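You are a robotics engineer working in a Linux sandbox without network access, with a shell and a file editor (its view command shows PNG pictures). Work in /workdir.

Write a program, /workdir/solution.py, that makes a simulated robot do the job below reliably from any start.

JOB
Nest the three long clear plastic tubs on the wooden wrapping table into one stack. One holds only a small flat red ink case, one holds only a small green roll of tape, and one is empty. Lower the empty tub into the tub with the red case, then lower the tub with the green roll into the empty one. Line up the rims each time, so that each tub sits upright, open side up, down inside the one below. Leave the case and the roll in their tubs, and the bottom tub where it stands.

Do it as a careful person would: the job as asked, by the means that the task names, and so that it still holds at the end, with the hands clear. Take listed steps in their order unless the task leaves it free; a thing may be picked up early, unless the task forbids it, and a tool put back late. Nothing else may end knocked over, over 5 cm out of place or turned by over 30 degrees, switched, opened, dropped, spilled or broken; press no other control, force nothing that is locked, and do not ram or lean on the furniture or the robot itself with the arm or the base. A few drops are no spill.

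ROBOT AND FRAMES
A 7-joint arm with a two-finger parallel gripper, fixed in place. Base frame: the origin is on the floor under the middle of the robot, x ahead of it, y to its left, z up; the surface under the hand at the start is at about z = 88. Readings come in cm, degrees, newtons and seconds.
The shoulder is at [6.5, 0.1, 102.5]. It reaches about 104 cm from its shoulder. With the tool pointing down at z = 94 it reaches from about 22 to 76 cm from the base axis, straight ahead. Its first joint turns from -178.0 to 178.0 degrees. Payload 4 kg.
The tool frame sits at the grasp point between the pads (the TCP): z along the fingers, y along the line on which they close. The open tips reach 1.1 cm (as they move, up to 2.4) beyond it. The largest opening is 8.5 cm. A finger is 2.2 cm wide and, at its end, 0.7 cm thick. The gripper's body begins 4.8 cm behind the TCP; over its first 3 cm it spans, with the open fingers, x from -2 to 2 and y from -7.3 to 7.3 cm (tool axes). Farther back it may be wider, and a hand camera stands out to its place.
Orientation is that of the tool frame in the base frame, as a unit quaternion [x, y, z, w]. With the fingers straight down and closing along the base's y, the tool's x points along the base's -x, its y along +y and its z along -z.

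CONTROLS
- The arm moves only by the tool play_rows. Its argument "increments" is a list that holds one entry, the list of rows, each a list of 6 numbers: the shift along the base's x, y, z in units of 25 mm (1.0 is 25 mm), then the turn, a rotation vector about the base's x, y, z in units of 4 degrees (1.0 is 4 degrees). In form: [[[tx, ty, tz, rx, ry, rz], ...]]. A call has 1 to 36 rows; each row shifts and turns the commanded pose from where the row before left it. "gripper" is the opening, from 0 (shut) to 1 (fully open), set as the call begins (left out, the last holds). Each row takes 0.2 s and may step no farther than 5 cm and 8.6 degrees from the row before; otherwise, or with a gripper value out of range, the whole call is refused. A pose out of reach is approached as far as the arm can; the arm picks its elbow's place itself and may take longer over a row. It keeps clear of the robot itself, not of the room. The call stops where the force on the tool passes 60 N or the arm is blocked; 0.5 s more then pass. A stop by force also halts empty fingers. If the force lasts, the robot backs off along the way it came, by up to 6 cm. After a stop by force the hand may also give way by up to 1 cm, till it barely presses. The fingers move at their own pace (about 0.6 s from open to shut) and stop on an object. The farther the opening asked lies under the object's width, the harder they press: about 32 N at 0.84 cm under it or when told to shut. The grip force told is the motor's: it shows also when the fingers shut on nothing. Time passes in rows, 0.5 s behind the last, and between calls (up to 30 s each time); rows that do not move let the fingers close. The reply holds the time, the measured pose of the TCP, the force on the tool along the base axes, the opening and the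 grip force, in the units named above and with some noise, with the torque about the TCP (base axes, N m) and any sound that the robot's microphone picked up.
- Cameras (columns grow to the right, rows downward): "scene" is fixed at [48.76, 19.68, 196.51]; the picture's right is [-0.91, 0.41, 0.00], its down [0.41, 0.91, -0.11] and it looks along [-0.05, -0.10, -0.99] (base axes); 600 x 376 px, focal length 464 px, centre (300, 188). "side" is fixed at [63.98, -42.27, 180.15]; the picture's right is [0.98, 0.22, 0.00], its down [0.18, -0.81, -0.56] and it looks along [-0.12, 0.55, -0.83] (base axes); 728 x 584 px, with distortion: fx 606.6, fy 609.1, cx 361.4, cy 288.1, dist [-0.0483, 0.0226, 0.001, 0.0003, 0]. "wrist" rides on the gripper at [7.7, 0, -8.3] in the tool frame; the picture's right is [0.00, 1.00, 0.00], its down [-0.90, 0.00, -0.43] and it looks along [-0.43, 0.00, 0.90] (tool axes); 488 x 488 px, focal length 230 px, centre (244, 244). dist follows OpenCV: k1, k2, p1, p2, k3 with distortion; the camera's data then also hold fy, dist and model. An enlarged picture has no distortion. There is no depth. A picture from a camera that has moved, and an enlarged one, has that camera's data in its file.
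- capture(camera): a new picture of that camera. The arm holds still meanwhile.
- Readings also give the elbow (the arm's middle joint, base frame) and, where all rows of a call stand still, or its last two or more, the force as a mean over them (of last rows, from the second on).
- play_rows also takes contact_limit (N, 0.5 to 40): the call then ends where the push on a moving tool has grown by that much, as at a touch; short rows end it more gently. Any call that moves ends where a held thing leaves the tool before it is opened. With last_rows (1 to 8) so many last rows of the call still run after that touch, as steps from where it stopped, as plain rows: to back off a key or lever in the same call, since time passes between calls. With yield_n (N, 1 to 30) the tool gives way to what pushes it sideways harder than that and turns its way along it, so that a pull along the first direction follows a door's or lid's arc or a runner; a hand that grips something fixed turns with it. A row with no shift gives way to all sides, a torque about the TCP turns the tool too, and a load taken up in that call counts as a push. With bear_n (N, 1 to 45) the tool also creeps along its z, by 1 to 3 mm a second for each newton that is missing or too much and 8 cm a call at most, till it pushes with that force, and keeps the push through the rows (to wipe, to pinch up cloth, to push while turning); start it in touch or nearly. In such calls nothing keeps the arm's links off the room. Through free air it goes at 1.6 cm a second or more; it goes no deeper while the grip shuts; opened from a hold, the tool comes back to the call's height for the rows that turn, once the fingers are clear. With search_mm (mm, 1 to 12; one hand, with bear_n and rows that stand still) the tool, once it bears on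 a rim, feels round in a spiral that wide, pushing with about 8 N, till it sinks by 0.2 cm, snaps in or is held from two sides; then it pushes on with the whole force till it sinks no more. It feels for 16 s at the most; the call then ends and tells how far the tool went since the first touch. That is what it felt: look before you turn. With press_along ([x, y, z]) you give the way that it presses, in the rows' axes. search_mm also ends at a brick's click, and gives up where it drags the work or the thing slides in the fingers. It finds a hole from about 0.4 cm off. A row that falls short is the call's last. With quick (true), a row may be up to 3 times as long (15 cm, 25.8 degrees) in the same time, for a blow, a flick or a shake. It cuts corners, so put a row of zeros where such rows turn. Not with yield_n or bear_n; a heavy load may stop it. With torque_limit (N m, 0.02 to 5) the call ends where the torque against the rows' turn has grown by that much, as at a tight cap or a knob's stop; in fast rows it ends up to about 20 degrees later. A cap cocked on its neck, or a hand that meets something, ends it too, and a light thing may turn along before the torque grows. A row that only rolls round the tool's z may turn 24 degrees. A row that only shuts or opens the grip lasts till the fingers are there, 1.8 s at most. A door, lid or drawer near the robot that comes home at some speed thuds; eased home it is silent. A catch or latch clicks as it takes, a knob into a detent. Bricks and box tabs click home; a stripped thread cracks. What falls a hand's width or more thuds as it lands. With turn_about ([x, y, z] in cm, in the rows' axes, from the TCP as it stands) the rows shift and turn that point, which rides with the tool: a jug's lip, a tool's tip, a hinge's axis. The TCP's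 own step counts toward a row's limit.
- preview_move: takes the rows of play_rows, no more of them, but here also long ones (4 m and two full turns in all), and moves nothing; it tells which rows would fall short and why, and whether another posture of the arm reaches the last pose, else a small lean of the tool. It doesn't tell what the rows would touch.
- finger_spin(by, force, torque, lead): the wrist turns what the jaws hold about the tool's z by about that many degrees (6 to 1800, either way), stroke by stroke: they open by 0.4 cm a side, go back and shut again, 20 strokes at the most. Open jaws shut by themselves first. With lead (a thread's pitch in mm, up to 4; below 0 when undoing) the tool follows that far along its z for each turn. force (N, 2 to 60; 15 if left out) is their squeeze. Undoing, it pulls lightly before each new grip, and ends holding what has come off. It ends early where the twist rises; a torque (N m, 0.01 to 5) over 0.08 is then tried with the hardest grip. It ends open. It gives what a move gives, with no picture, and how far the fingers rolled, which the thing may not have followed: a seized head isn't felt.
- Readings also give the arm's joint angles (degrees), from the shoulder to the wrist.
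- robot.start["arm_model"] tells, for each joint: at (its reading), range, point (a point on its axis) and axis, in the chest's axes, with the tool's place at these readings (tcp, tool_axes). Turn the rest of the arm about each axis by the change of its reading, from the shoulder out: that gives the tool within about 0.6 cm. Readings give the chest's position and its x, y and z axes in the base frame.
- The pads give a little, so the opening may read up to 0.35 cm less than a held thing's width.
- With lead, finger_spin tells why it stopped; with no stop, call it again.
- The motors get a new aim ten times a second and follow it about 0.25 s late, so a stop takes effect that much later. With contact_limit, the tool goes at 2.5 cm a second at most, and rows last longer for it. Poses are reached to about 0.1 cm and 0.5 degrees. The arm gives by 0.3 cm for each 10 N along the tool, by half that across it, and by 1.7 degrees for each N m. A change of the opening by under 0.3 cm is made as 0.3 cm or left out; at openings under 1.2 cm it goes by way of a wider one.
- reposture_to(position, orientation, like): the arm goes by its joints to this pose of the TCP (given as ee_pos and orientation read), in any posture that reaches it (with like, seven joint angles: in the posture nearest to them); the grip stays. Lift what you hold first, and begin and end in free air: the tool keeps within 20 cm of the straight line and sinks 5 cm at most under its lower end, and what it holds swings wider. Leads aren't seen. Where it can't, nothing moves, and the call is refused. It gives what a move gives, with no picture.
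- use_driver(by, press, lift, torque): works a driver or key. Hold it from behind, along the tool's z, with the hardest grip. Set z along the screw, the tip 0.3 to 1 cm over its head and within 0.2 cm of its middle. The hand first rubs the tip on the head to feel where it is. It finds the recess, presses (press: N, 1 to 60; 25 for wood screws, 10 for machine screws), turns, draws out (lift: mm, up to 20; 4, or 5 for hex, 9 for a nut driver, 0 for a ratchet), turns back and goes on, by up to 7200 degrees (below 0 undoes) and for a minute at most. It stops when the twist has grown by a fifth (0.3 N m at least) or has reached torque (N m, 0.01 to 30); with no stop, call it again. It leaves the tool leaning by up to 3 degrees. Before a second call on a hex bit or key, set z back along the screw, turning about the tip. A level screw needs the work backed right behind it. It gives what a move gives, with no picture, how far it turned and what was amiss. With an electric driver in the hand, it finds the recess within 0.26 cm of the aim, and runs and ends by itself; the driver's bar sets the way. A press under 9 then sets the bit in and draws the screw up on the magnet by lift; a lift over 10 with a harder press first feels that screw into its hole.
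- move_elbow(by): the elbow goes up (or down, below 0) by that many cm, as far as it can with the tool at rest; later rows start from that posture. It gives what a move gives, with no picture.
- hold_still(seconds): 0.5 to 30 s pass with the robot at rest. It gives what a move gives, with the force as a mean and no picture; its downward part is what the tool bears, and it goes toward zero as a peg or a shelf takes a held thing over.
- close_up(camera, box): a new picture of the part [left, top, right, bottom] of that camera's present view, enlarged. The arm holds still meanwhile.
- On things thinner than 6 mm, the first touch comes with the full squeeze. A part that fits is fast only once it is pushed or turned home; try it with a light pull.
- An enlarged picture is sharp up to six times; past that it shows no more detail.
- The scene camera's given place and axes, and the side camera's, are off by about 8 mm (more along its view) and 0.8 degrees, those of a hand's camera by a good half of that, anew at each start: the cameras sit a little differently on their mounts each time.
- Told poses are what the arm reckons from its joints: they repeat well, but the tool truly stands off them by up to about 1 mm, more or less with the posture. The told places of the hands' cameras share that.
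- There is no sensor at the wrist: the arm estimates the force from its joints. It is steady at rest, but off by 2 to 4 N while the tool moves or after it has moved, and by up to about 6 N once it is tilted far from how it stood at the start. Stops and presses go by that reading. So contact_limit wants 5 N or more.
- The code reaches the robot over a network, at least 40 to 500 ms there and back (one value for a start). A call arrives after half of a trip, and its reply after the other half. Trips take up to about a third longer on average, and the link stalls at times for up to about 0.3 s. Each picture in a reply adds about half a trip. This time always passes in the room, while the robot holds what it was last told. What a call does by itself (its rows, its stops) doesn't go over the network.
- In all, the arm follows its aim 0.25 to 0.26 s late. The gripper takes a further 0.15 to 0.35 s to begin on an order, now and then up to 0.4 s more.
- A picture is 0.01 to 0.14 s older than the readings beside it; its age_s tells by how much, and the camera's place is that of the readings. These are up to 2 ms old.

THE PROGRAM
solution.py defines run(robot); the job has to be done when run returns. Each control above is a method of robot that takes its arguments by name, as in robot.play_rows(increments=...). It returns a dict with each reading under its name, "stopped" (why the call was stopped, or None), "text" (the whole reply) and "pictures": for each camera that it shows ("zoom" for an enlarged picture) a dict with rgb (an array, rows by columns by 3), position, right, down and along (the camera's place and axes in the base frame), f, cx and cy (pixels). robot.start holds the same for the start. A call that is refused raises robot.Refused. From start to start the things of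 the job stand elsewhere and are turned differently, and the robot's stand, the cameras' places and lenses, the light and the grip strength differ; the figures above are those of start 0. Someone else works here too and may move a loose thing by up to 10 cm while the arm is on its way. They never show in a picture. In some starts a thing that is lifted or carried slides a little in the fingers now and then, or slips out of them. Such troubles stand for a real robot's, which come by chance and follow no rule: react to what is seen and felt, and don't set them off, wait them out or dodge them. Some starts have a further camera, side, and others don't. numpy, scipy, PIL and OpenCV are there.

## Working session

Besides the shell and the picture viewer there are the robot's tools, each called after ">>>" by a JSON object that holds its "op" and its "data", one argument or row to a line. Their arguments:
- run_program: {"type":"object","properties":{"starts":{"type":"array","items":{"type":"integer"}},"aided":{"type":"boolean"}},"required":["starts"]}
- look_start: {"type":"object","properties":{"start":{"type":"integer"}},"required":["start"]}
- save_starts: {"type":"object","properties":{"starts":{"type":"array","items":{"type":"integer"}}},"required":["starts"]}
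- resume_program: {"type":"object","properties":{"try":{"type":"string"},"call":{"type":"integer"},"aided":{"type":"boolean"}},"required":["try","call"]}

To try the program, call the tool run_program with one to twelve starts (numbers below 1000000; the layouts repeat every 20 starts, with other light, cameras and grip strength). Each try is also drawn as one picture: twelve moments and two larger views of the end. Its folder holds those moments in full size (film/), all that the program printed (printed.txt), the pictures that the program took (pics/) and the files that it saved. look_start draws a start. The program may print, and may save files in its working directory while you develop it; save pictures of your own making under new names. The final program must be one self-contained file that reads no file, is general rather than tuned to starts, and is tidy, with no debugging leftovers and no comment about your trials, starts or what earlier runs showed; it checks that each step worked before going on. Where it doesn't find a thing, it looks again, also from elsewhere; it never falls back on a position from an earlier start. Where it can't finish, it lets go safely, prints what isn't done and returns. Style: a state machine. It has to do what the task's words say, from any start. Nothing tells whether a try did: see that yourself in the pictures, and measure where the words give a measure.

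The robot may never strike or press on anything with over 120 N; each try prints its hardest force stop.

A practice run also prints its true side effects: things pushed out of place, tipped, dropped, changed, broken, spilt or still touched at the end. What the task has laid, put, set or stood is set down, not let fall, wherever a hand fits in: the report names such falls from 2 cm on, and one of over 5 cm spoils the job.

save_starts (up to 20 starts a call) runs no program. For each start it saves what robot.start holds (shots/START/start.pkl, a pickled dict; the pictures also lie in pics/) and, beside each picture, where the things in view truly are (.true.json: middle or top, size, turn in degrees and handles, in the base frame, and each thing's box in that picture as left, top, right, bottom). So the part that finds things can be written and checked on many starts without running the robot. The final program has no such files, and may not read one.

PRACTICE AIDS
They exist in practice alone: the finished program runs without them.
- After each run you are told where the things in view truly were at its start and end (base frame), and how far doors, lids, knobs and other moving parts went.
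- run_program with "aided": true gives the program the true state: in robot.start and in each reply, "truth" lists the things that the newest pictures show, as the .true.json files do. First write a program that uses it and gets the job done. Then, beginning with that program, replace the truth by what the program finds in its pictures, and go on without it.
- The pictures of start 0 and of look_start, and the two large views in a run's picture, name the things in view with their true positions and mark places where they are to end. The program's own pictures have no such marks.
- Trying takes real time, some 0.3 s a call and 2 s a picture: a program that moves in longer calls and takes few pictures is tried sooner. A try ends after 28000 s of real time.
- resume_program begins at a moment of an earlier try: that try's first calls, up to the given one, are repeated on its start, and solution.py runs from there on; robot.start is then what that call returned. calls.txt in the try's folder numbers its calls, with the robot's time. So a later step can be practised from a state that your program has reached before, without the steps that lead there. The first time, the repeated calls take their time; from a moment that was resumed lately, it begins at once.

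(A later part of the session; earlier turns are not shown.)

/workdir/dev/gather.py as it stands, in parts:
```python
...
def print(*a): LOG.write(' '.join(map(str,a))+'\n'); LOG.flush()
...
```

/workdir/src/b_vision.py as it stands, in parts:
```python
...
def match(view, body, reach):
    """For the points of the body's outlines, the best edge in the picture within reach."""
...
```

```bash
cd /workdir; cat > dev/summ.py <<'E'
import sys,re,glob,ast
import numpy as np
AB={'prepare':'','survey':'Sv','calibrate':'Ca','find_source':'f','search':'SEARCH','plan':'','approach':'a','grasp':'g','lift':'l','carry':'c','align':'A','enter':'e','seat':'s','withdraw':'WD','release':'r','verify':'v','put_back':'PB','find_stack':'FS','lost':'LOST','finish':''}
for d in sorted([x for p in sys.argv[1:] for x in glob.glob(f'/workdir/runs/{p}*')],key=lambda s:(s.split('/')[-1][:3],int(s.split('start')[-1]))):
    try: L=open(d+'/log.txt').read().split('\n')
    except: print(d,'no log'); continue
    seq=[];th={};first={};rel=[];sl=[];last=0;tm=0;worst=0
    for l in L:
        if l.startswith('STATE'):
            n=l.split()[1]; s=AB.get(n,n.upper())
            if n=='approach': w=re.findall(r'=(-?\d+)',l); s+='' if (w[3],w[4])==('30','0') else f'({w[3]},{w[4]})'
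            if n=='enter' and th:
                src='empty' if th['empty'][0][2]>th['green'][0][2] else 'green'
                dd=np.subtract(th[src][0],th['red'][0])[:2]; y=np.radians(th['red'][1]); rel.append(f"{dd@[np.cos(y),np.sin(y)]:.1f},{dd@[-np.sin(y),np.cos(y)]:.1f},{(th[src][1]-th['red'][1]+90)%180-90:.0f}")
            if n in('release','lost'): sl.append(f'{last:.1f}')
            seq.append(s)
        elif l.strip().startswith('truth'):
            u=ast.literal_eval(l.strip()[6:]); th.update(u)
            for k,v in u.items(): first.setdefault(k,v)
        elif 'locate_held' in l and 'None' not in l:
            m=re.findall(r'\[([^\]]*)\]',l); ch=[x for x in m if len(x.split())==6 and ',' not in x]; last=-float(ch[0].split()[2])
        m=re.match(r'\s+\d+ (play|repo) ([\d.]+)',l)
        if m: tm=float(m[2])
    end=[l for l in L if l.startswith('END')]
    ok=''
    if th:
        r=np.array(th['red'][0]); ok=f"dz {th['empty'][0][2]-r[2]:.1f} {th['green'][0][2]-r[2]:.1f} red moved {np.linalg.norm(r-first['red'][0]):.1f}"
    print(d.split('/')[-1],f'{tm:.0f}s',' '.join(x for x in seq if x),'|',' '.join(rel),'| slide',' '.join(sl),'|',ok,end[0].split('{')[0][4:] if end else 'NO END')
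E
python3 dev/summ.py 012
```

```text
012_start6 118s Sv Ca f a g l c A A e s r v f a(20,0) g l c A A e s r v | 0.3,-0.0,0 0.1,-0.0,0 | slide -0.1 -0.1 | dz 5.5 10.9 red moved 0.3 []  
```

>>> {"op": "run_program", "data": {
  "starts": [2,5,11,0,12,13,14,15,16,17,18,19],
  "aided": true
}}

```text
start 2: the program ran to its end; ended at 115 s after 107 calls; force stops 0; side effects: none; picture: runs/013_start2/film.png
truly, at the start (base frame, cm): felt tote middle [73.3, 1.3, 94.5], turned 133.0 degrees; scrap tote top [48.9, 13.8, 88.5], turned 44.0 degrees; lace tote middle [32.3, 36.0, 94.5], turned 34.0 degrees; felt tote top [73.3, 1.3, 88.5], turned 133.0 degrees; scrap tote middle [48.9, 13.8, 94.5], turned 44.0 degrees; ink case middle [48.9, 13.8, 89.4], turned 44.0 degrees; paper tape roll middle [32.3, 36.0, 89.3], turned 34.0 degrees; hand vacuum power button middle [86.7, 10.2, 103.2], slid to -0.0 (shut 0.0, open 0.2); wire drawer middle [82.0, 33.9, 114.1], slid to -0.0 (shut 0.0, open 10.5); pom poms drawer middle [82.0, 33.9, 109.5], slid to 0.0 (shut 0.0, open 10.5); ear wires drawer middle [82.0, 33.9, 118.7], slid to 0.0 (shut 0.0, open 10.5)
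truly, at the end (base frame, cm): felt tote middle [48.8, 13.6, 100.0], turned -136.0 degrees; scrap tote top [48.8, 13.7, 88.5], turned 44.0 degrees; lace tote middle [48.8, 13.6, 105.4], turned 44.0 degrees; felt tote top [48.8, 13.7, 93.9], turned -136.0 degrees; paper tape roll middle [48.8, 13.6, 100.2], turned 44.0 degrees; scrap tote middle [48.8, 13.7, 94.5], turned 44.0 degrees; ink case middle [48.8, 13.6, 89.4], turned 44.0 degrees; ribbon reel middle [62.1, 42.8, 146.4], turned -50.0 degrees; ribbon reel middle [76.0, 29.1, 146.4], turned -44.0 degrees; ribbon reel middle [70.8, 36.7, 147.0], turned -48.0 degrees; screw packet middle [59.9, 52.5, 122.8], turned -18.0 degrees; washers drawer middle [66.8, 49.2, 123.3], slid to 0.0 (shut 0.0, open 10.5); wood beads drawer middle [82.0, 33.9, 123.3], slid to 0.0 (shut 0.0, open 10.5); fuses drawer middle [66.8, 49.2, 118.7], slid to 0.0 (shut 0.0, open 10.5)
truly, parts that move: hand vacuum power button slides from 0 (shut) to 2 (open) mm: -0 at the start, -0 to -0 on the way, -0 at the end; wire drawer slides from 0 (shut) to 105 (open) mm: -0 at the start, -0 to -0 on the way, -0 at the end; pom poms drawer slides from 0 (shut) to 105 (open) mm: 0 at the start, 0 to 0 on the way, 0 at the end; ear wires drawer slides from 0 (shut) to 105 (open) mm: 0 at the start, 0 to 0 on the way, 0 at the end; wood beads drawer slides from 0 (shut) to 105 (open) mm: 0 at the start, 0 to 0 on the way, 0 at the end; fuses drawer slides from 0 (shut) to 105 (open) mm: 0 at the start, 0 to 0 on the way, 0 at the end; washers drawer slides from 0 (shut) to 105 (open) mm: 0 at the start, 0 to 0 on the way, 0 at the end; head pins drawer slides from 0 (shut) to 105 (open) mm: 0 at the start, 0 to 0 on the way, 0 at the end
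The three tubs are nested.

start 5: the program ran to its end; ended at 167 s after 116 calls; force stops 0; side effects: none; picture: runs/013_start5/film.png
truly, at the start (base frame, cm): felt tote middle [69.7, -8.3, 94.5], turned -41.0 degrees; scrap tote top [41.2, 20.9, 88.5], turned -135.0 degrees; lace tote middle [25.5, 32.5, 94.5], turned -135.0 degrees; felt tote top [69.7, -8.3, 88.5], turned -41.0 degrees; scrap tote middle [41.2, 20.9, 94.5], turned -135.0 degrees; ink case middle [41.2, 20.9, 89.4], turned -135.0 degrees; hand vacuum power button middle [83.1, 6.7, 103.2], slid to -0.0 (shut 0.0, open 0.2); paper tape roll middle [25.5, 32.5, 89.3], turned -135.0 degrees; wire drawer middle [78.5, 30.4, 114.1], slid to -0.0 (shut 0.0, open 10.5); pom poms drawer middle [78.5, 30.4, 109.5], slid to 0.0 (shut 0.0, open 10.5)
truly, at the end (base frame, cm): felt tote middle [41.1, 20.8, 99.9], turned 45.0 degrees; scrap tote top [41.1, 20.8, 88.5], turned -135.0 degrees; lace tote middle [41.1, 20.8, 105.4], turned -135.0 degrees; felt tote top [41.1, 20.8, 93.9], turned 45.0 degrees; paper tape roll middle [41.1, 20.8, 100.2], turned -135.0 degrees; ribbon reel middle [58.6, 39.3, 146.4], turned -50.0 degrees; scrap tote middle [41.1, 20.8, 94.5], turned -135.0 degrees; washers drawer middle [63.2, 45.7, 123.3], slid to 0.0 (shut 0.0, open 10.5); fuses drawer middle [63.2, 45.7, 118.7], slid to 0.0 (shut 0.0, open 10.5); screws drawer middle [58.1, 50.8, 123.3], slid to -0.0 (shut 0.0, open 10.5); ribbon reel middle [53.0, 48.1, 145.9], turned -50.0 degrees; ink case middle [41.1, 20.8, 89.4], turned -135.0 degrees; ribbon reel middle [67.3, 33.1, 147.0], turned -48.0 degrees; key rings drawer middle [58.1, 50.8, 118.7], slid to 0.0 (shut 0.0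, open 10.5); screw eyes drawer middle [63.2, 45.7, 114.1], slid to 0.0 (shut 0.0, open 10.5); knobs drawer middle [58.1, 50.8, 114.1], slid to 0.0 (shut 0.0, open 10.5)
truly, parts that move: hand vacuum power button slides from 0 (shut) to 2 (open) mm: -0 at the start, -0 to -0 on the way, -0 at the end; wire drawer slides from 0 (shut) to 105 (open) mm: -0 at the start, -0 to -0 on the way, -0 at the end; pom poms drawer slides from 0 (shut) to 105 (open) mm: 0 at the start, 0 to 0 on the way, 0 at the end; ear wires drawer slides from 0 (shut) to 105 (open) mm: 0 at the start, 0 to 0 on the way, 0 at the end; wood beads drawer slides from 0 (shut) to 105 (open) mm: 0 at the start, 0 to 0 on the way, 0 at the end; head pins drawer slides from 0 (shut) to 105 (open) mm: 0 at the start, 0 to 0 on the way, 0 at the end; glass beads drawer slides from 0 (shut) to 105 (open) mm: 0 at the start, 0 to 0 on the way, 0 at the end; cones drawer slides from 0 (shut) to 105 (open) mm: 0 at the start, 0 to 0 on the way, 0 at the end
The three tubs are nested.

start 11: the program ran to its end; ended at 119 s after 107 calls; force stops 0; side effects: none; picture: runs/013_start11/film.png
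truly, at the start (base frame, cm): felt tote middle [69.6, 1.0, 94.5], turned 125.0 degrees; scrap tote top [48.6, 21.9, 88.5], turned -129.0 degrees; lace tote middle [29.0, 43.1, 94.5], turned -135.0 degrees; felt tote top [69.6, 1.0, 88.5], turned 125.0 degrees; scrap tote middle [48.6, 21.9, 94.5], turned -129.0 degrees; ink case middle [48.6, 21.9, 89.4], turned -129.0 degrees
truly, at the end (base frame, cm): felt tote middle [48.5, 21.8, 99.9], turned -129.0 degrees; scrap tote top [48.5, 21.8, 88.5], turned -129.0 degrees; lace tote middle [48.6, 21.8, 105.4], turned -129.0 degrees; felt tote top [48.5, 21.8, 93.9], turned -129.0 degrees; paper tape roll middle [48.6, 21.8, 100.2], turned -129.0 degrees; scrap tote middle [48.5, 21.8, 94.5], turned -129.0 degrees; ink case middle [48.5, 21.8, 89.4], turned -129.0 degrees; ribbon reel middle [62.1, 49.9, 146.4], turned -50.0 degrees; ribbon reel middle [76.0, 36.2, 146.4], turned -44.0 degrees; ribbon reel middle [70.8, 43.8, 147.0], turned -48.0 degrees; washers drawer middle [66.8, 56.3, 123.3], slid to 0.0 (shut 0.0, open 10.5); wood beads drawer middle [82.0, 41.0, 123.3], slid to 0.0 (shut 0.0, open 10.5); fuses drawer middle [66.8, 56.3, 118.7], slid to 0.0 (shut 0.0, open 10.5); ear wires drawer middle [82.0, 41.0, 118.7], slid to 0.0 (shut 0.0, open 10.5); screw eyes drawer middle [66.8, 56.3, 114.1], slid to 0.0 (shut 0.0, open 10.5)
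truly, parts that move: hand vacuum power button slides from 0 (shut) to 2 (open) mm: -0 at the start, -0 to -0 on the way, -0 at the end; screw eyes drawer slides from 0 (shut) to 105 (open) mm: 0 at the start, 0 to 0 on the way, 0 at the end; fuses drawer slides from 0 (shut) to 105 (open) mm: 0 at the start, 0 to 0 on the way, 0 at the end; wire drawer slides from 0 (shut) to 105 (open) mm: -0 at the start, -0 to -0 on the way, -0 at the end; ear wires drawer slides from 0 (shut) to 105 (open) mm: 0 at the start, 0 to 0 on the way, 0 at the end; staples drawer slides from 0 (shut) to 105 (open) mm: 0 at the start, 0 to 0 on the way, 0 at the end; washers drawer slides from 0 (shut) to 105 (open) mm: 0 at the start, 0 to 0 on the way, 0 at the end; pom poms drawer slides from 0 (shut) to 105 (open) mm: 0 at the start, 0 to 0 on the way, 0 at the end
The three tubs are nested.

start 0: the program ran to its end; ended at 127 s after 109 calls; force stops 0; side effects: none; picture: runs/013_start0/film.png
truly, at the start (base frame, cm): felt tote middle [66.3, -10.5, 94.5], turned 159.0 degrees; scrap tote top [44.8, 13.6, 88.5], turned 56.0 degrees; lace tote middle [32.5, 32.5, 94.5], turned -135.0 degrees; felt tote top [66.3, -10.5, 88.5], turned 159.0 degrees; scrap tote middle [44.8, 13.6, 94.5], turned 56.0 degrees; ink case middle [44.8, 13.6, 89.4], turned 56.0 degrees; paper tape roll middle [32.5, 32.5, 89.3], turned -135.0 degrees
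truly, at the end (base frame, cm): felt tote middle [44.5, 13.3, 99.9], turned -125.0 degrees; scrap tote top [44.5, 13.3, 88.5], turned 55.0 degrees; lace tote middle [44.4, 13.3, 105.4], turned -125.0 degrees; felt tote top [44.5, 13.3, 93.9], turned -125.0 degrees; paper tape roll middle [44.4, 13.3, 100.2], turned -125.0 degrees; scrap tote middle [44.5, 13.3, 94.5], turned 55.0 degrees; ink case middle [44.5, 13.3, 89.4], turned 55.0 degrees; fuse packet middle [68.5, 43.9, 118.2], turned 36.0 degrees; washers drawer middle [70.3, 45.7, 123.3], slid to 0.0 (shut 0.0, open 10.5); fuses drawer middle [70.3, 45.7, 118.7], slid to 0.0 (shut 0.0, open 10.5); ribbon reel middle [79.6, 25.6, 146.4], turned -44.0 degrees
truly, parts that move: ear wires drawer slides from 0 (shut) to 105 (open) mm: 0 at the start, 0 to 0 on the way, 0 at the end; wood beads drawer slides from 0 (shut) to 105 (open) mm: 0 at the start, 0 to 0 on the way, 0 at the end; wire drawer slides from 0 (shut) to 105 (open) mm: -0 at the start, -0 to -0 on the way, -0 at the end; hand vacuum power button slides from 0 (shut) to 2 (open) mm: -0 at the start, -0 to -0 on the way, -0 at the end; hinges drawer slides from 0 (shut) to 105 (open) mm: -0 at the start, -0 to -0 on the way, -0 at the end; felt pads drawer slides from 0 (shut) to 105 (open) mm: 0 at the start, 0 to 0 on the way, 0 at the end; bulbs drawer slides from 0 (shut) to 105 (open) mm: 0 at the start, 0 to 0 on the way, 0 at the end; anchors drawer slides from 0 (shut) to 105 (open) mm: -0 at the start, -0 to -0 on the way, -0 at the end
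The three tubs are nested.

start 12: the program ran to its end; ended at 168 s after 107 calls; force stops 0; side effects: none; picture: runs/013_start12/film.png
truly, at the start (base frame, cm): felt tote middle [77.9, 2.5, 94.5], turned -46.0 degrees; scrap tote top [53.0, 19.4, 88.5], turned 53.0 degrees; lace tote middle [34.3, 39.1, 94.5], turned -137.0 degrees; felt tote top [77.9, 2.5, 88.5], turned -46.0 degrees; scrap tote middle [53.0, 19.4, 94.5], turned 53.0 degrees; ink case middle [53.0, 19.4, 89.4], turned 53.0 degrees; paper tape roll middle [34.3, 39.1, 89.3], turned -137.0 degrees
truly, at the end (base frame, cm): felt tote middle [52.8, 19.2, 100.0], turned 52.0 degrees; scrap tote top [52.8, 19.2, 88.5], turned 52.0 degrees; lace tote middle [52.8, 19.2, 105.4], turned -128.0 degrees; felt tote top [52.8, 19.2, 93.9], turned 52.0 degrees; paper tape roll middle [52.8, 19.2, 100.2], turned -128.0 degrees; scrap tote middle [52.8, 19.2, 94.5], turned 52.0 degrees; ink case middle [52.8, 19.2, 89.4], turned 52.0 degrees; ribbon reel middle [65.7, 46.4, 146.4], turned -50.0 degrees; ribbon reel middle [79.6, 32.7, 146.4], turned -44.0 degrees; ribbon reel middle [74.3, 40.2, 147.0], turned -48.0 degrees; washers drawer middle [70.3, 52.8, 123.3], slid to 0.0 (shut 0.0, open 10.5); fuses drawer middle [70.3, 52.8, 118.7], slid to 0.0 (shut 0.0, open 10.5); wood beads drawer middle [85.6, 37.5, 123.3], slid to 0.0 (shut 0.0, open 10.5); ear wires drawer middle [85.6, 37.5, 118.7], slid to 0.0 (shut 0.0, open 10.5); screw eyes drawer middle [70.3, 52.8, 114.1], slid to 0.0 (shut 0.0, open 10.5); ribbon reel middle [60.1, 55.2, 145.9], turned -50.0 degrees
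truly, parts that move: ear wires drawer slides from 0 (shut) to 105 (open) mm: 0 at the start, 0 to 0 on the way, 0 at the end; wood beads drawer slides from 0 (shut) to 105 (open) mm: 0 at the start, 0 to 0 on the way, 0 at the end; screw eyes drawer slides from 0 (shut) to 105 (open) mm: 0 at the start, 0 to 0 on the way, 0 at the end; fuses drawer slides from 0 (shut) to 105 (open) mm: 0 at the start, 0 to 0 on the way, 0 at the end; wire drawer slides from 0 (shut) to 105 (open) mm: -0 at the start, -0 to -0 on the way, -0 at the end; staples drawer slides from 0 (shut) to 105 (open) mm: 0 at the start, 0 to 0 on the way, 0 at the end; washers drawer slides from 0 (shut) to 105 (open) mm: 0 at the start, 0 to 0 on the way, 0 at the end; pom poms drawer slides from 0 (shut) to 105 (open) mm: 0 at the start, 0 to 0 on the way, 0 at the end
The three tubs are nested.

start 13: the program ran to its end; ended at 112 s after 107 calls; force stops 0; side effects: none; picture: runs/013_start13/film.png
truly, at the start (base frame, cm): felt tote middle [66.2, -7.9, 94.5], turned -8.0 degrees; scrap tote top [46.7, 18.4, 88.5], turned -135.0 degrees; lace tote middle [28.1, 30.8, 94.5], turned 58.0 degrees; felt tote top [66.2, -7.9, 88.5], turned -8.0 degrees; scrap tote middle [46.7, 18.4, 94.5], turned -135.0 degrees; ink case middle [46.7, 18.4, 89.4], turned -135.0 degrees; paper tape roll middle [28.1, 30.8, 89.3], turned 58.0 degrees; glue stick middle [8.5, 42.4, 92.8], turned 135.0 degrees
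truly, at the end (base frame, cm): felt tote middle [46.6, 18.4, 99.9], turned 45.0 degrees; scrap tote top [46.6, 18.4, 88.5], turned -135.0 degrees; lace tote middle [46.6, 18.4, 105.4], turned 45.0 degrees; felt tote top [46.6, 18.4, 93.9], turned 45.0 degrees; paper tape roll middle [46.6, 18.4, 100.2], turned 45.0 degrees; scrap tote middle [46.6, 18.4, 94.5], turned -135.0 degrees; ink case middle [46.6, 18.4, 89.4], turned -135.0 degrees; ribbon reel middle [62.1, 42.8, 146.4], turned -50.0 degrees; ribbon reel middle [70.8, 36.7, 147.0], turned -48.0 degrees; washers drawer middle [66.8, 49.2, 123.3], slid to 0.0 (shut 0.0, open 10.5); ribbon reel middle [76.0, 29.1, 146.4], turned -44.0 degrees; fuses drawer middle [66.8, 49.2, 118.7], slid to 0.0 (shut 0.0, open 10.5); ribbon reel middle [56.5, 51.6, 145.9], turned -50.0 degrees; screws drawer middle [61.7, 54.3, 123.3], slid to -0.0 (shut 0.0, open 10.5); screw eyes drawer middle [66.8, 49.2, 114.1], slid to 0.0 (shut 0.0, open 10.5); key rings drawer middle [61.7, 54.3, 118.7], slid to 0.0 (shut 0.0, open 10.5)
truly, parts that move: fuses drawer slides from 0 (shut) to 105 (open) mm: 0 at the start, 0 to 0 on the way, 0 at the end; washers drawer slides from 0 (shut) to 105 (open) mm: 0 at the start, 0 to 0 on the way, 0 at the end; screw eyes drawer slides from 0 (shut) to 105 (open) mm: 0 at the start, 0 to 0 on the way, 0 at the end; key rings drawer slides from 0 (shut) to 105 (open) mm: 0 at the start, 0 to 0 on the way, 0 at the end; screws drawer slides from 0 (shut) to 105 (open) mm: -0 at the start, -0 to -0 on the way, -0 at the end; staples drawer slides from 0 (shut) to 105 (open) mm: 0 at the start, 0 to 0 on the way, 0 at the end; knobs drawer slides from 0 (shut) to 105 (open) mm: 0 at the start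, 0 to 0 on the way, 0 at the end; clips drawer slides from 0 (shut) to 105 (open) mm: 0 at the start, 0 to 0 on the way, 0 at the end
The three tubs are nested.

start 14: the program ran to its end; ended at 160 s after 109 calls; force stops 0; side effects: none; picture: runs/013_start14/film.png
truly, at the start (base frame, cm): felt tote middle [63.6, -3.7, 94.5], turned 20.0 degrees; scrap tote top [41.9, 15.8, 88.5], turned 39.0 degrees; lace tote middle [27.8, 37.4, 94.5], turned -135.0 degrees; felt tote top [63.6, -3.7, 88.5], turned 20.0 degrees; scrap tote middle [41.9, 15.8, 94.5], turned 39.0 degrees; ink case middle [41.9, 15.8, 89.4], turned 39.0 degrees
truly, at the end (base frame, cm): felt tote middle [41.8, 15.8, 99.9], turned 39.0 degrees; scrap tote top [41.8, 15.8, 88.5], turned 39.0 degrees; lace tote middle [41.8, 15.8, 105.4], turned -141.0 degrees; felt tote top [41.8, 15.8, 93.9], turned 39.0 degrees; paper tape roll middle [41.8, 15.8, 100.2], turned -141.0 degrees; scrap tote middle [41.8, 15.8, 94.5], turned 39.0 degrees; ink case middle [41.8, 15.8, 89.4], turned 39.0 degrees
truly, parts that move: hand vacuum power button slides from 0 (shut) to 2 (open) mm: -0 at the start, -0 to -0 on the way, -0 at the end; bails drawer slides from 0 (shut) to 105 (open) mm: 0 at the start, 0 to 0 on the way, 0 at the end; crimps drawer slides from 0 (shut) to 105 (open) mm: 0 at the start, 0 to 0 on the way, 0 at the end; cones drawer slides from 0 (shut) to 105 (open) mm: 0 at the start, 0 to 0 on the way, 0 at the end; head pins drawer slides from 0 (shut) to 105 (open) mm: 0 at the start, 0 to 0 on the way, 0 at the end; brads drawer slides from 0 (shut) to 105 (open) mm: 0 at the start, 0 to 0 on the way, 0 at the end; hinges drawer slides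 from 0 (shut) to 105 (open) mm: -0 at the start, -0 to -0 on the way, -0 at the end; felt pads drawer slides from 0 (shut) to 105 (open) mm: 0 at the start, 0 to 0 on the way, 0 at the end
The three tubs are nested.

start 15: the program ran to its end; ended at 135 s after 108 calls; force stops 0; side effects: none; picture: runs/013_start15/film.png
truly, at the start (base frame, cm): felt tote middle [71.3, -5.7, 94.5], turned -150.0 degrees; scrap tote top [46.5, 18.7, 88.5], turned -123.0 degrees; lace tote middle [32.5, 39.6, 94.5], turned -135.0 degrees; felt tote top [71.3, -5.7, 88.5], turned -150.0 degrees; scrap tote middle [46.5, 18.7, 94.5], turned -123.0 degrees; ink case middle [46.5, 18.7, 89.4], turned -123.0 degrees
truly, at the end (base frame, cm): felt tote middle [46.4, 18.7, 100.0], turned -123.0 degrees; scrap tote top [46.4, 18.7, 88.5], turned -123.0 degrees; lace tote middle [46.4, 18.8, 105.4], turned -123.0 degrees; felt tote top [46.4, 18.7, 93.9], turned -123.0 degrees; paper tape roll middle [46.4, 18.7, 100.2], turned -124.0 degrees; scrap tote middle [46.4, 18.7, 94.5], turned -123.0 degrees; ink case middle [46.4, 18.7, 89.4], turned -123.0 degrees; ribbon reel middle [65.7, 46.4, 146.4], turned -50.0 degrees
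truly, parts that move: screw eyes drawer slides from 0 (shut) to 105 (open) mm: 0 at the start, 0 to 0 on the way, 0 at the end; fuses drawer slides from 0 (shut) to 105 (open) mm: 0 at the start, 0 to 0 on the way, 0 at the end; staples drawer slides from 0 (shut) to 105 (open) mm: 0 at the start, 0 to 0 on the way, 0 at the end; washers drawer slides from 0 (shut) to 105 (open) mm: 0 at the start, 0 to 0 on the way, 0 at the end; spare keys drawer slides from 0 (shut) to 105 (open) mm: 0 at the start, 0 to 0 on the way, 0 at the end; knobs drawer slides from 0 (shut) to 105 (open) mm: 0 at the start, 0 to 0 on the way, 0 at the end; key rings drawer slides from 0 (shut) to 105 (open) mm: 0 at the start, 0 to 0 on the way, 0 at the end; bulbs drawer slides from 0 (shut) to 105 (open) mm: 0 at the start, 0 to 0 on the way, 0 at the end
The three tubs are nested.

start 16: the program ran to its end; ended at 145 s after 107 calls; force stops 0; side effects: none; picture: runs/013_start16/film.png
truly, at the start (base frame, cm): felt tote middle [74.2, -6.0, 94.5], turned -100.0 degrees; scrap tote top [50.2, 21.9, 88.5], turned -135.0 degrees; lace tote middle [32.5, 39.6, 94.5], turned -135.0 degrees; felt tote top [74.2, -6.0, 88.5], turned -100.0 degrees; scrap tote middle [50.2, 21.9, 94.5], turned -135.0 degrees; paper tape roll middle [32.5, 39.6, 89.3], turned -135.0 degrees; ink case middle [50.2, 21.9, 89.4], turned -135.0 degrees; glue stick middle [12.0, 46.0, 92.8], turned 135.0 degrees; key rings drawer middle [65.2, 57.8, 118.7], slid to 0.0 (shut 0.0, open 10.5); screws drawer middle [65.2, 57.8, 123.3], slid to -0.0 (shut 0.0, open 10.5); knobs drawer middle [65.2, 57.8, 114.1], slid to 0.0 (shut 0.0, open 10.5); felt pads drawer middle [60.1,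 62.9, 118.7], slid to 0.0 (shut 0.0, open 10.5); cup hooks drawer middle [60.1, 62.9, 123.3], slid to 0.0 (shut 0.0, open 10.5); fuses drawer middle [70.3, 52.8, 118.7], slid to 0.0 (shut 0.0, open 10.5); hinges drawer middle [60.1, 62.9, 114.1], slid to -0.0 (shut 0.0, open 10.5); washers drawer middle [70.3, 52.8, 123.3], slid to 0.0 (shut 0.0, open 10.5)
truly, at the end (base frame, cm): felt tote middle [50.0, 21.8, 100.0], turned -135.0 degrees; scrap tote top [50.0, 21.8, 88.5], turned -135.0 degrees; lace tote middle [50.0, 21.8, 105.4], turned -135.0 degrees; felt tote top [50.0, 21.8, 93.9], turned -135.0 degrees; paper tape roll middle [50.0, 21.8, 100.2], turned -135.0 degrees; scrap tote middle [50.0, 21.8, 94.5], turned -135.0 degrees; ink case middle [50.0, 21.8, 89.4], turned -135.0 degrees; ribbon reel middle [65.7, 46.4, 146.4], turned -50.0 degrees; ribbon reel middle [74.3, 40.2, 147.0], turned -48.0 degrees; washers drawer middle [70.3, 52.8, 123.3], slid to 0.0 (shut 0.0, open 10.5); ribbon reel middle [79.6, 32.7, 146.4], turned -44.0 degrees; wooden bead middle [83.8, 35.7, 123.1], turned -45.0 degrees; fuses drawer middle [70.3, 52.8, 118.7], slid to 0.0 (shut 0.0, open 10.5); ear wire packet middle [83.8, 35.7, 118.2], turned 9.0 degrees; screws drawer middle [65.2, 57.8, 123.3], slid to -0.0 (shut 0.0, open 10.5); screw eyes drawer middle [70.3, 52.8, 114.1], slid to 0.0 (shut 0.0, open 10.5)
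truly, parts that move: key rings drawer slides from 0 (shut) to 105 (open) mm: 0 at the start, 0 to 0 on the way, 0 at the end; screws drawer slides from 0 (shut) to 105 (open) mm: -0 at the start, -0 to -0 on the way, -0 at the end; knobs drawer slides from 0 (shut) to 105 (open) mm: 0 at the start, 0 to 0 on the way, 0 at the end; felt pads drawer slides from 0 (shut) to 105 (open) mm: 0 at the start, 0 to 0 on the way, 0 at the end; cup hooks drawer slides from 0 (shut) to 105 (open) mm: 0 at the start, 0 to 0 on the way, 0 at the end; fuses drawer slides from 0 (shut) to 105 (open) mm: 0 at the start, 0 to 0 on the way, 0 at the end; hinges drawer slides from 0 (shut) to 105 (open) mm: -0 at the start, -0 to -0 on the way, -0 at the end; washers drawer slides from 0 (shut) to 105 (open) mm: 0 at the start, 0 to 0 on the way, 0 at the end
The three tubs are nested.

start 17: the program ran to its end; ended at 144 s after 109 calls; force stops 0; side effects: none; picture: runs/013_start17/film.png
truly, at the start (base frame, cm): felt tote middle [74.1, -4.7, 94.5], turned 122.0 degrees; scrap tote top [51.2, 15.4, 88.5], turned -128.0 degrees; lace tote middle [36.1, 36.1, 94.5], turned -135.0 degrees; felt tote top [74.1, -4.7, 88.5], turned 122.0 degrees; scrap tote middle [51.2, 15.4, 94.5], turned -128.0 degrees; ink case middle [51.2, 15.4, 89.4], turned -128.0 degrees
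truly, at the end (base frame, cm): felt tote middle [51.1, 15.2, 99.9], turned -128.0 degrees; scrap tote top [51.1, 15.2, 88.5], turned -128.0 degrees; lace tote middle [51.1, 15.2, 105.4], turned -128.0 degrees; felt tote top [51.1, 15.2, 93.9], turned -128.0 degrees; paper tape roll middle [51.1, 15.2, 100.2], turned -128.0 degrees; scrap tote middle [51.1, 15.2, 94.5], turned -128.0 degrees; ink case middle [51.1, 15.2, 89.4], turned -128.0 degrees; ribbon reel middle [69.2, 42.8, 146.4], turned -50.0 degrees; ribbon reel middle [77.9, 36.7, 147.0], turned -48.0 degrees
truly, parts that move: screw eyes drawer slides from 0 (shut) to 105 (open) mm: 0 at the start, 0 to 0 on the way, 0 at the end; fuses drawer slides from 0 (shut) to 105 (open) mm: 0 at the start, 0 to 0 on the way, 0 at the end; staples drawer slides from 0 (shut) to 105 (open) mm: 0 at the start, 0 to 0 on the way, 0 at the end; washers drawer slides from 0 (shut) to 105 (open) mm: 0 at the start, 0 to 0 on the way, 0 at the end; spare keys drawer slides from 0 (shut) to 105 (open) mm: 0 at the start, 0 to 0 on the way, 0 at the end; knobs drawer slides from 0 (shut) to 105 (open) mm: 0 at the start, 0 to 0 on the way, 0 at the end; key rings drawer slides from 0 (shut) to 105 (open) mm: 0 at the start, 0 to 0 on the way, 0 at the end; clips drawer slides from 0 (shut) to 105 (open) mm: 0 at the start, 0 to 0 on the way, 0 at the end
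The three tubs are nested.

start 18: the program ran to its end; ended at 130 s after 111 calls; force stops 0; side effects: none; picture: runs/013_start18/film.png
truly, at the start (base frame, cm): felt tote middle [70.2, -8.0, 94.5], turned -52.0 degrees; scrap tote top [47.4, 18.6, 88.5], turned 69.0 degrees; lace tote middle [32.5, 39.6, 94.5], turned -135.0 degrees; felt tote top [70.2, -8.0, 88.5], turned -52.0 degrees; scrap tote middle [47.4, 18.6, 94.5], turned 69.0 degrees; ink case middle [47.4, 18.6, 89.4], turned 69.0 degrees; paper tape roll middle [32.5, 39.6, 89.3], turned -135.0 degrees
truly, at the end (base frame, cm): felt tote middle [47.3, 18.3, 99.9], turned 69.0 degrees; scrap tote top [47.3, 18.3, 88.5], turned 69.0 degrees; lace tote middle [47.2, 18.3, 105.4], turned -111.0 degrees; felt tote top [47.3, 18.3, 93.9], turned 69.0 degrees; paper tape roll middle [47.3, 18.3, 100.2], turned -111.0 degrees; scrap tote middle [47.3, 18.3, 94.5], turned 69.0 degrees; ink case middle [47.3, 18.3, 89.4], turned 69.0 degrees; ribbon reel middle [65.7, 46.4, 146.4], turned -50.0 degrees
truly, parts that move: hand vacuum power button slides from 0 (shut) to 2 (open) mm: -0 at the start, -0 to -0 on the way, -0 at the end; screw eyes drawer slides from 0 (shut) to 105 (open) mm: 0 at the start, 0 to 0 on the way, 0 at the end; fuses drawer slides from 0 (shut) to 105 (open) mm: 0 at the start, 0 to 0 on the way, 0 at the end; staples drawer slides from 0 (shut) to 105 (open) mm: 0 at the start, 0 to 0 on the way, 0 at the end; washers drawer slides from 0 (shut) to 105 (open) mm: 0 at the start, 0 to 0 on the way, 0 at the end; hinges drawer slides from 0 (shut) to 105 (open) mm: -0 at the start, -0 to -0 on the way, -0 at the end; felt pads drawer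 slides from 0 (shut) to 105 (open) mm: 0 at the start, 0 to 0 on the way, 0 at the end; bulbs drawer slides from 0 (shut) to 105 (open) mm: 0 at the start, 0 to 0 on the way, 0 at the end
The three tubs are nested.

start 19: the program ran to its end; ended at 155 s after 106 calls; force stops 0; side effects: none; picture: runs/013_start19/film.png
truly, at the start (base frame, cm): felt tote middle [73.5, -5.2, 94.5], turned 2.0 degrees; scrap tote top [51.2, 23.8, 88.5], turned 35.0 degrees; lace tote middle [32.5, 39.6, 94.5], turned -135.0 degrees; felt tote top [73.5, -5.2, 88.5], turned 2.0 degrees; scrap tote middle [51.2, 23.8, 94.5], turned 35.0 degrees; ink case middle [51.2, 23.8, 89.4], turned 35.0 degrees; paper tape roll middle [32.5, 39.6, 89.3], turned -135.0 degrees
truly, at the end (base frame, cm): felt tote middle [50.9, 23.6, 99.9], turned 36.0 degrees; scrap tote top [50.9, 23.6, 88.5], turned 36.0 degrees; lace tote middle [50.9, 23.6, 105.4], turned -144.0 degrees; felt tote top [50.9, 23.6, 93.9], turned 36.0 degrees; paper tape roll middle [50.9, 23.6, 100.2], turned -144.0 degrees; scrap tote middle [50.9, 23.6, 94.5], turned 36.0 degrees; ink case middle [50.9, 23.6, 89.4], turned 36.0 degrees; ribbon reel middle [65.7, 46.4, 146.4], turned -50.0 degrees; washers drawer middle [70.3, 52.8, 123.3], slid to 0.0 (shut 0.0, open 10.5); fuses drawer middle [70.3, 52.8, 118.7], slid to 0.0 (shut 0.0, open 10.5); ribbon reel middle [74.3, 40.2, 147.0], turned -48.0 degrees; screws drawer middle [65.2, 57.8, 123.3], slid to -0.0 (shut 0.0, open 10.5); ribbon reel middle [79.6, 32.7, 146.4], turned -44.0 degrees; screw eyes drawer middle [70.3, 52.8, 114.1], slid to 0.0 (shut 0.0, open 10.5); ear wire packet middle [83.8, 35.7, 118.2], turned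 9.0 degrees; key rings drawer middle [65.2, 57.8, 118.7], slid to 0.0 (shut 0.0, open 10.5)
truly, parts that move: fuses drawer slides from 0 (shut) to 105 (open) mm: 0 at the start, 0 to 0 on the way, 0 at the end; washers drawer slides from 0 (shut) to 105 (open) mm: 0 at the start, 0 to 0 on the way, 0 at the end; screw eyes drawer slides from 0 (shut) to 105 (open) mm: 0 at the start, 0 to 0 on the way, 0 at the end; staples drawer slides from 0 (shut) to 105 (open) mm: 0 at the start, 0 to 0 on the way, 0 at the end; ear wires drawer slides from 0 (shut) to 105 (open) mm: 0 at the start, 0 to 0 on the way, 0 at the end; spare keys drawer slides from 0 (shut) to 105 (open) mm: 0 at the start, 0 to 0 on the way, 0 at the end; knobs drawer slides from 0 (shut) to 105 (open) mm: 0 at the start, 0 to 0 on the way, 0 at the end; hinges drawer slides from 0 (shut) to 105 (open) mm: -0 at the start, -0 to -0 on the way, -0 at the end
The three tubs are nested.
```

```bash
cd /workdir; python3 dev/summ.py 013
```

```text
013_start0 127s Sv Ca f a g l c A A e s r v f a g l c A A A e s r v | -0.3,0.1,-1 -0.4,0.1,0 | slide -0.0 -0.1 | dz 5.4 10.9 red moved 0.4 []  
013_start2 115s Sv Ca f a g l c A A e s r v f a g l c A A e s r v | -0.2,-0.1,0 -0.2,-0.1,1 | slide -0.1 1.3 | dz 5.5 10.9 red moved 0.1 []  
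013_start5 166s Sv Ca f a f a g l c A A e s r v f a(20,0) g l c A A e s r v | 0.1,-0.0,0 0.0,0.0,0 | slide -0.0 -0.1 | dz 5.4 10.9 red moved 0.1 []  
013_start11 119s Sv Ca f a g l c A A e s r v f a g l c A A e s r v | 0.3,0.1,1 0.1,-0.2,1 | slide 0.1 -0.1 | dz 5.4 10.9 red moved 0.1 []  
013_start12 168s Sv Ca f a g l c A A e s r v f a g l c A A e s r v | -0.1,0.2,0 -0.1,0.0,0 | slide -0.0 0.0 | dz 5.5 10.9 red moved 0.3 []  
013_start13 112s Sv Ca f a g l c A A e s r v f a g l c A A e s r v | 0.2,-0.1,0 0.2,-0.2,0 | slide -0.1 -0.0 | dz 5.4 10.9 red moved 0.1 []  
013_start14 160s Sv Ca f a g l c A A e s r v f a g l c A A A e s r v | -0.2,0.1,0 -0.2,0.0,0 | slide -0.1 1.1 | dz 5.4 10.9 red moved 0.1 []  
013_start15 135s Sv Ca f a g l c A A e s r v f a g l c A A e s r v | 0.1,-0.1,0 -0.0,-0.1,0 | slide 0.0 -0.0 | dz 5.5 10.9 red moved 0.1 []  
013_start16 145s Sv Ca f a g l c A A e s r v f a g l c A A e s r v | 0.3,-0.0,0 0.2,-0.1,0 | slide -0.0 -0.0 | dz 5.5 10.9 red moved 0.2 []  
013_start17 144s Sv Ca f a g l c A A e s r v f a g l c A A e s r v | 0.2,0.1,0 0.0,0.0,1 | slide -0.1 -0.2 | dz 5.4 10.9 red moved 0.2 []  
013_start18 130s Sv Ca f a g l c A A e s r v f a g l c A A e s r v | -0.1,0.1,0 -0.0,0.1,1 | slide 0.0 0.1 | dz 5.4 10.9 red moved 0.3 []  
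013_start19 155s Sv Ca f a g l c A A e s r v f a g l c A A e s r v | -0.3,-0.0,0 0.0,-0.1,0 | slide -0.1 -0.2 | dz 5.4 10.9 red moved 0.4 []  
```

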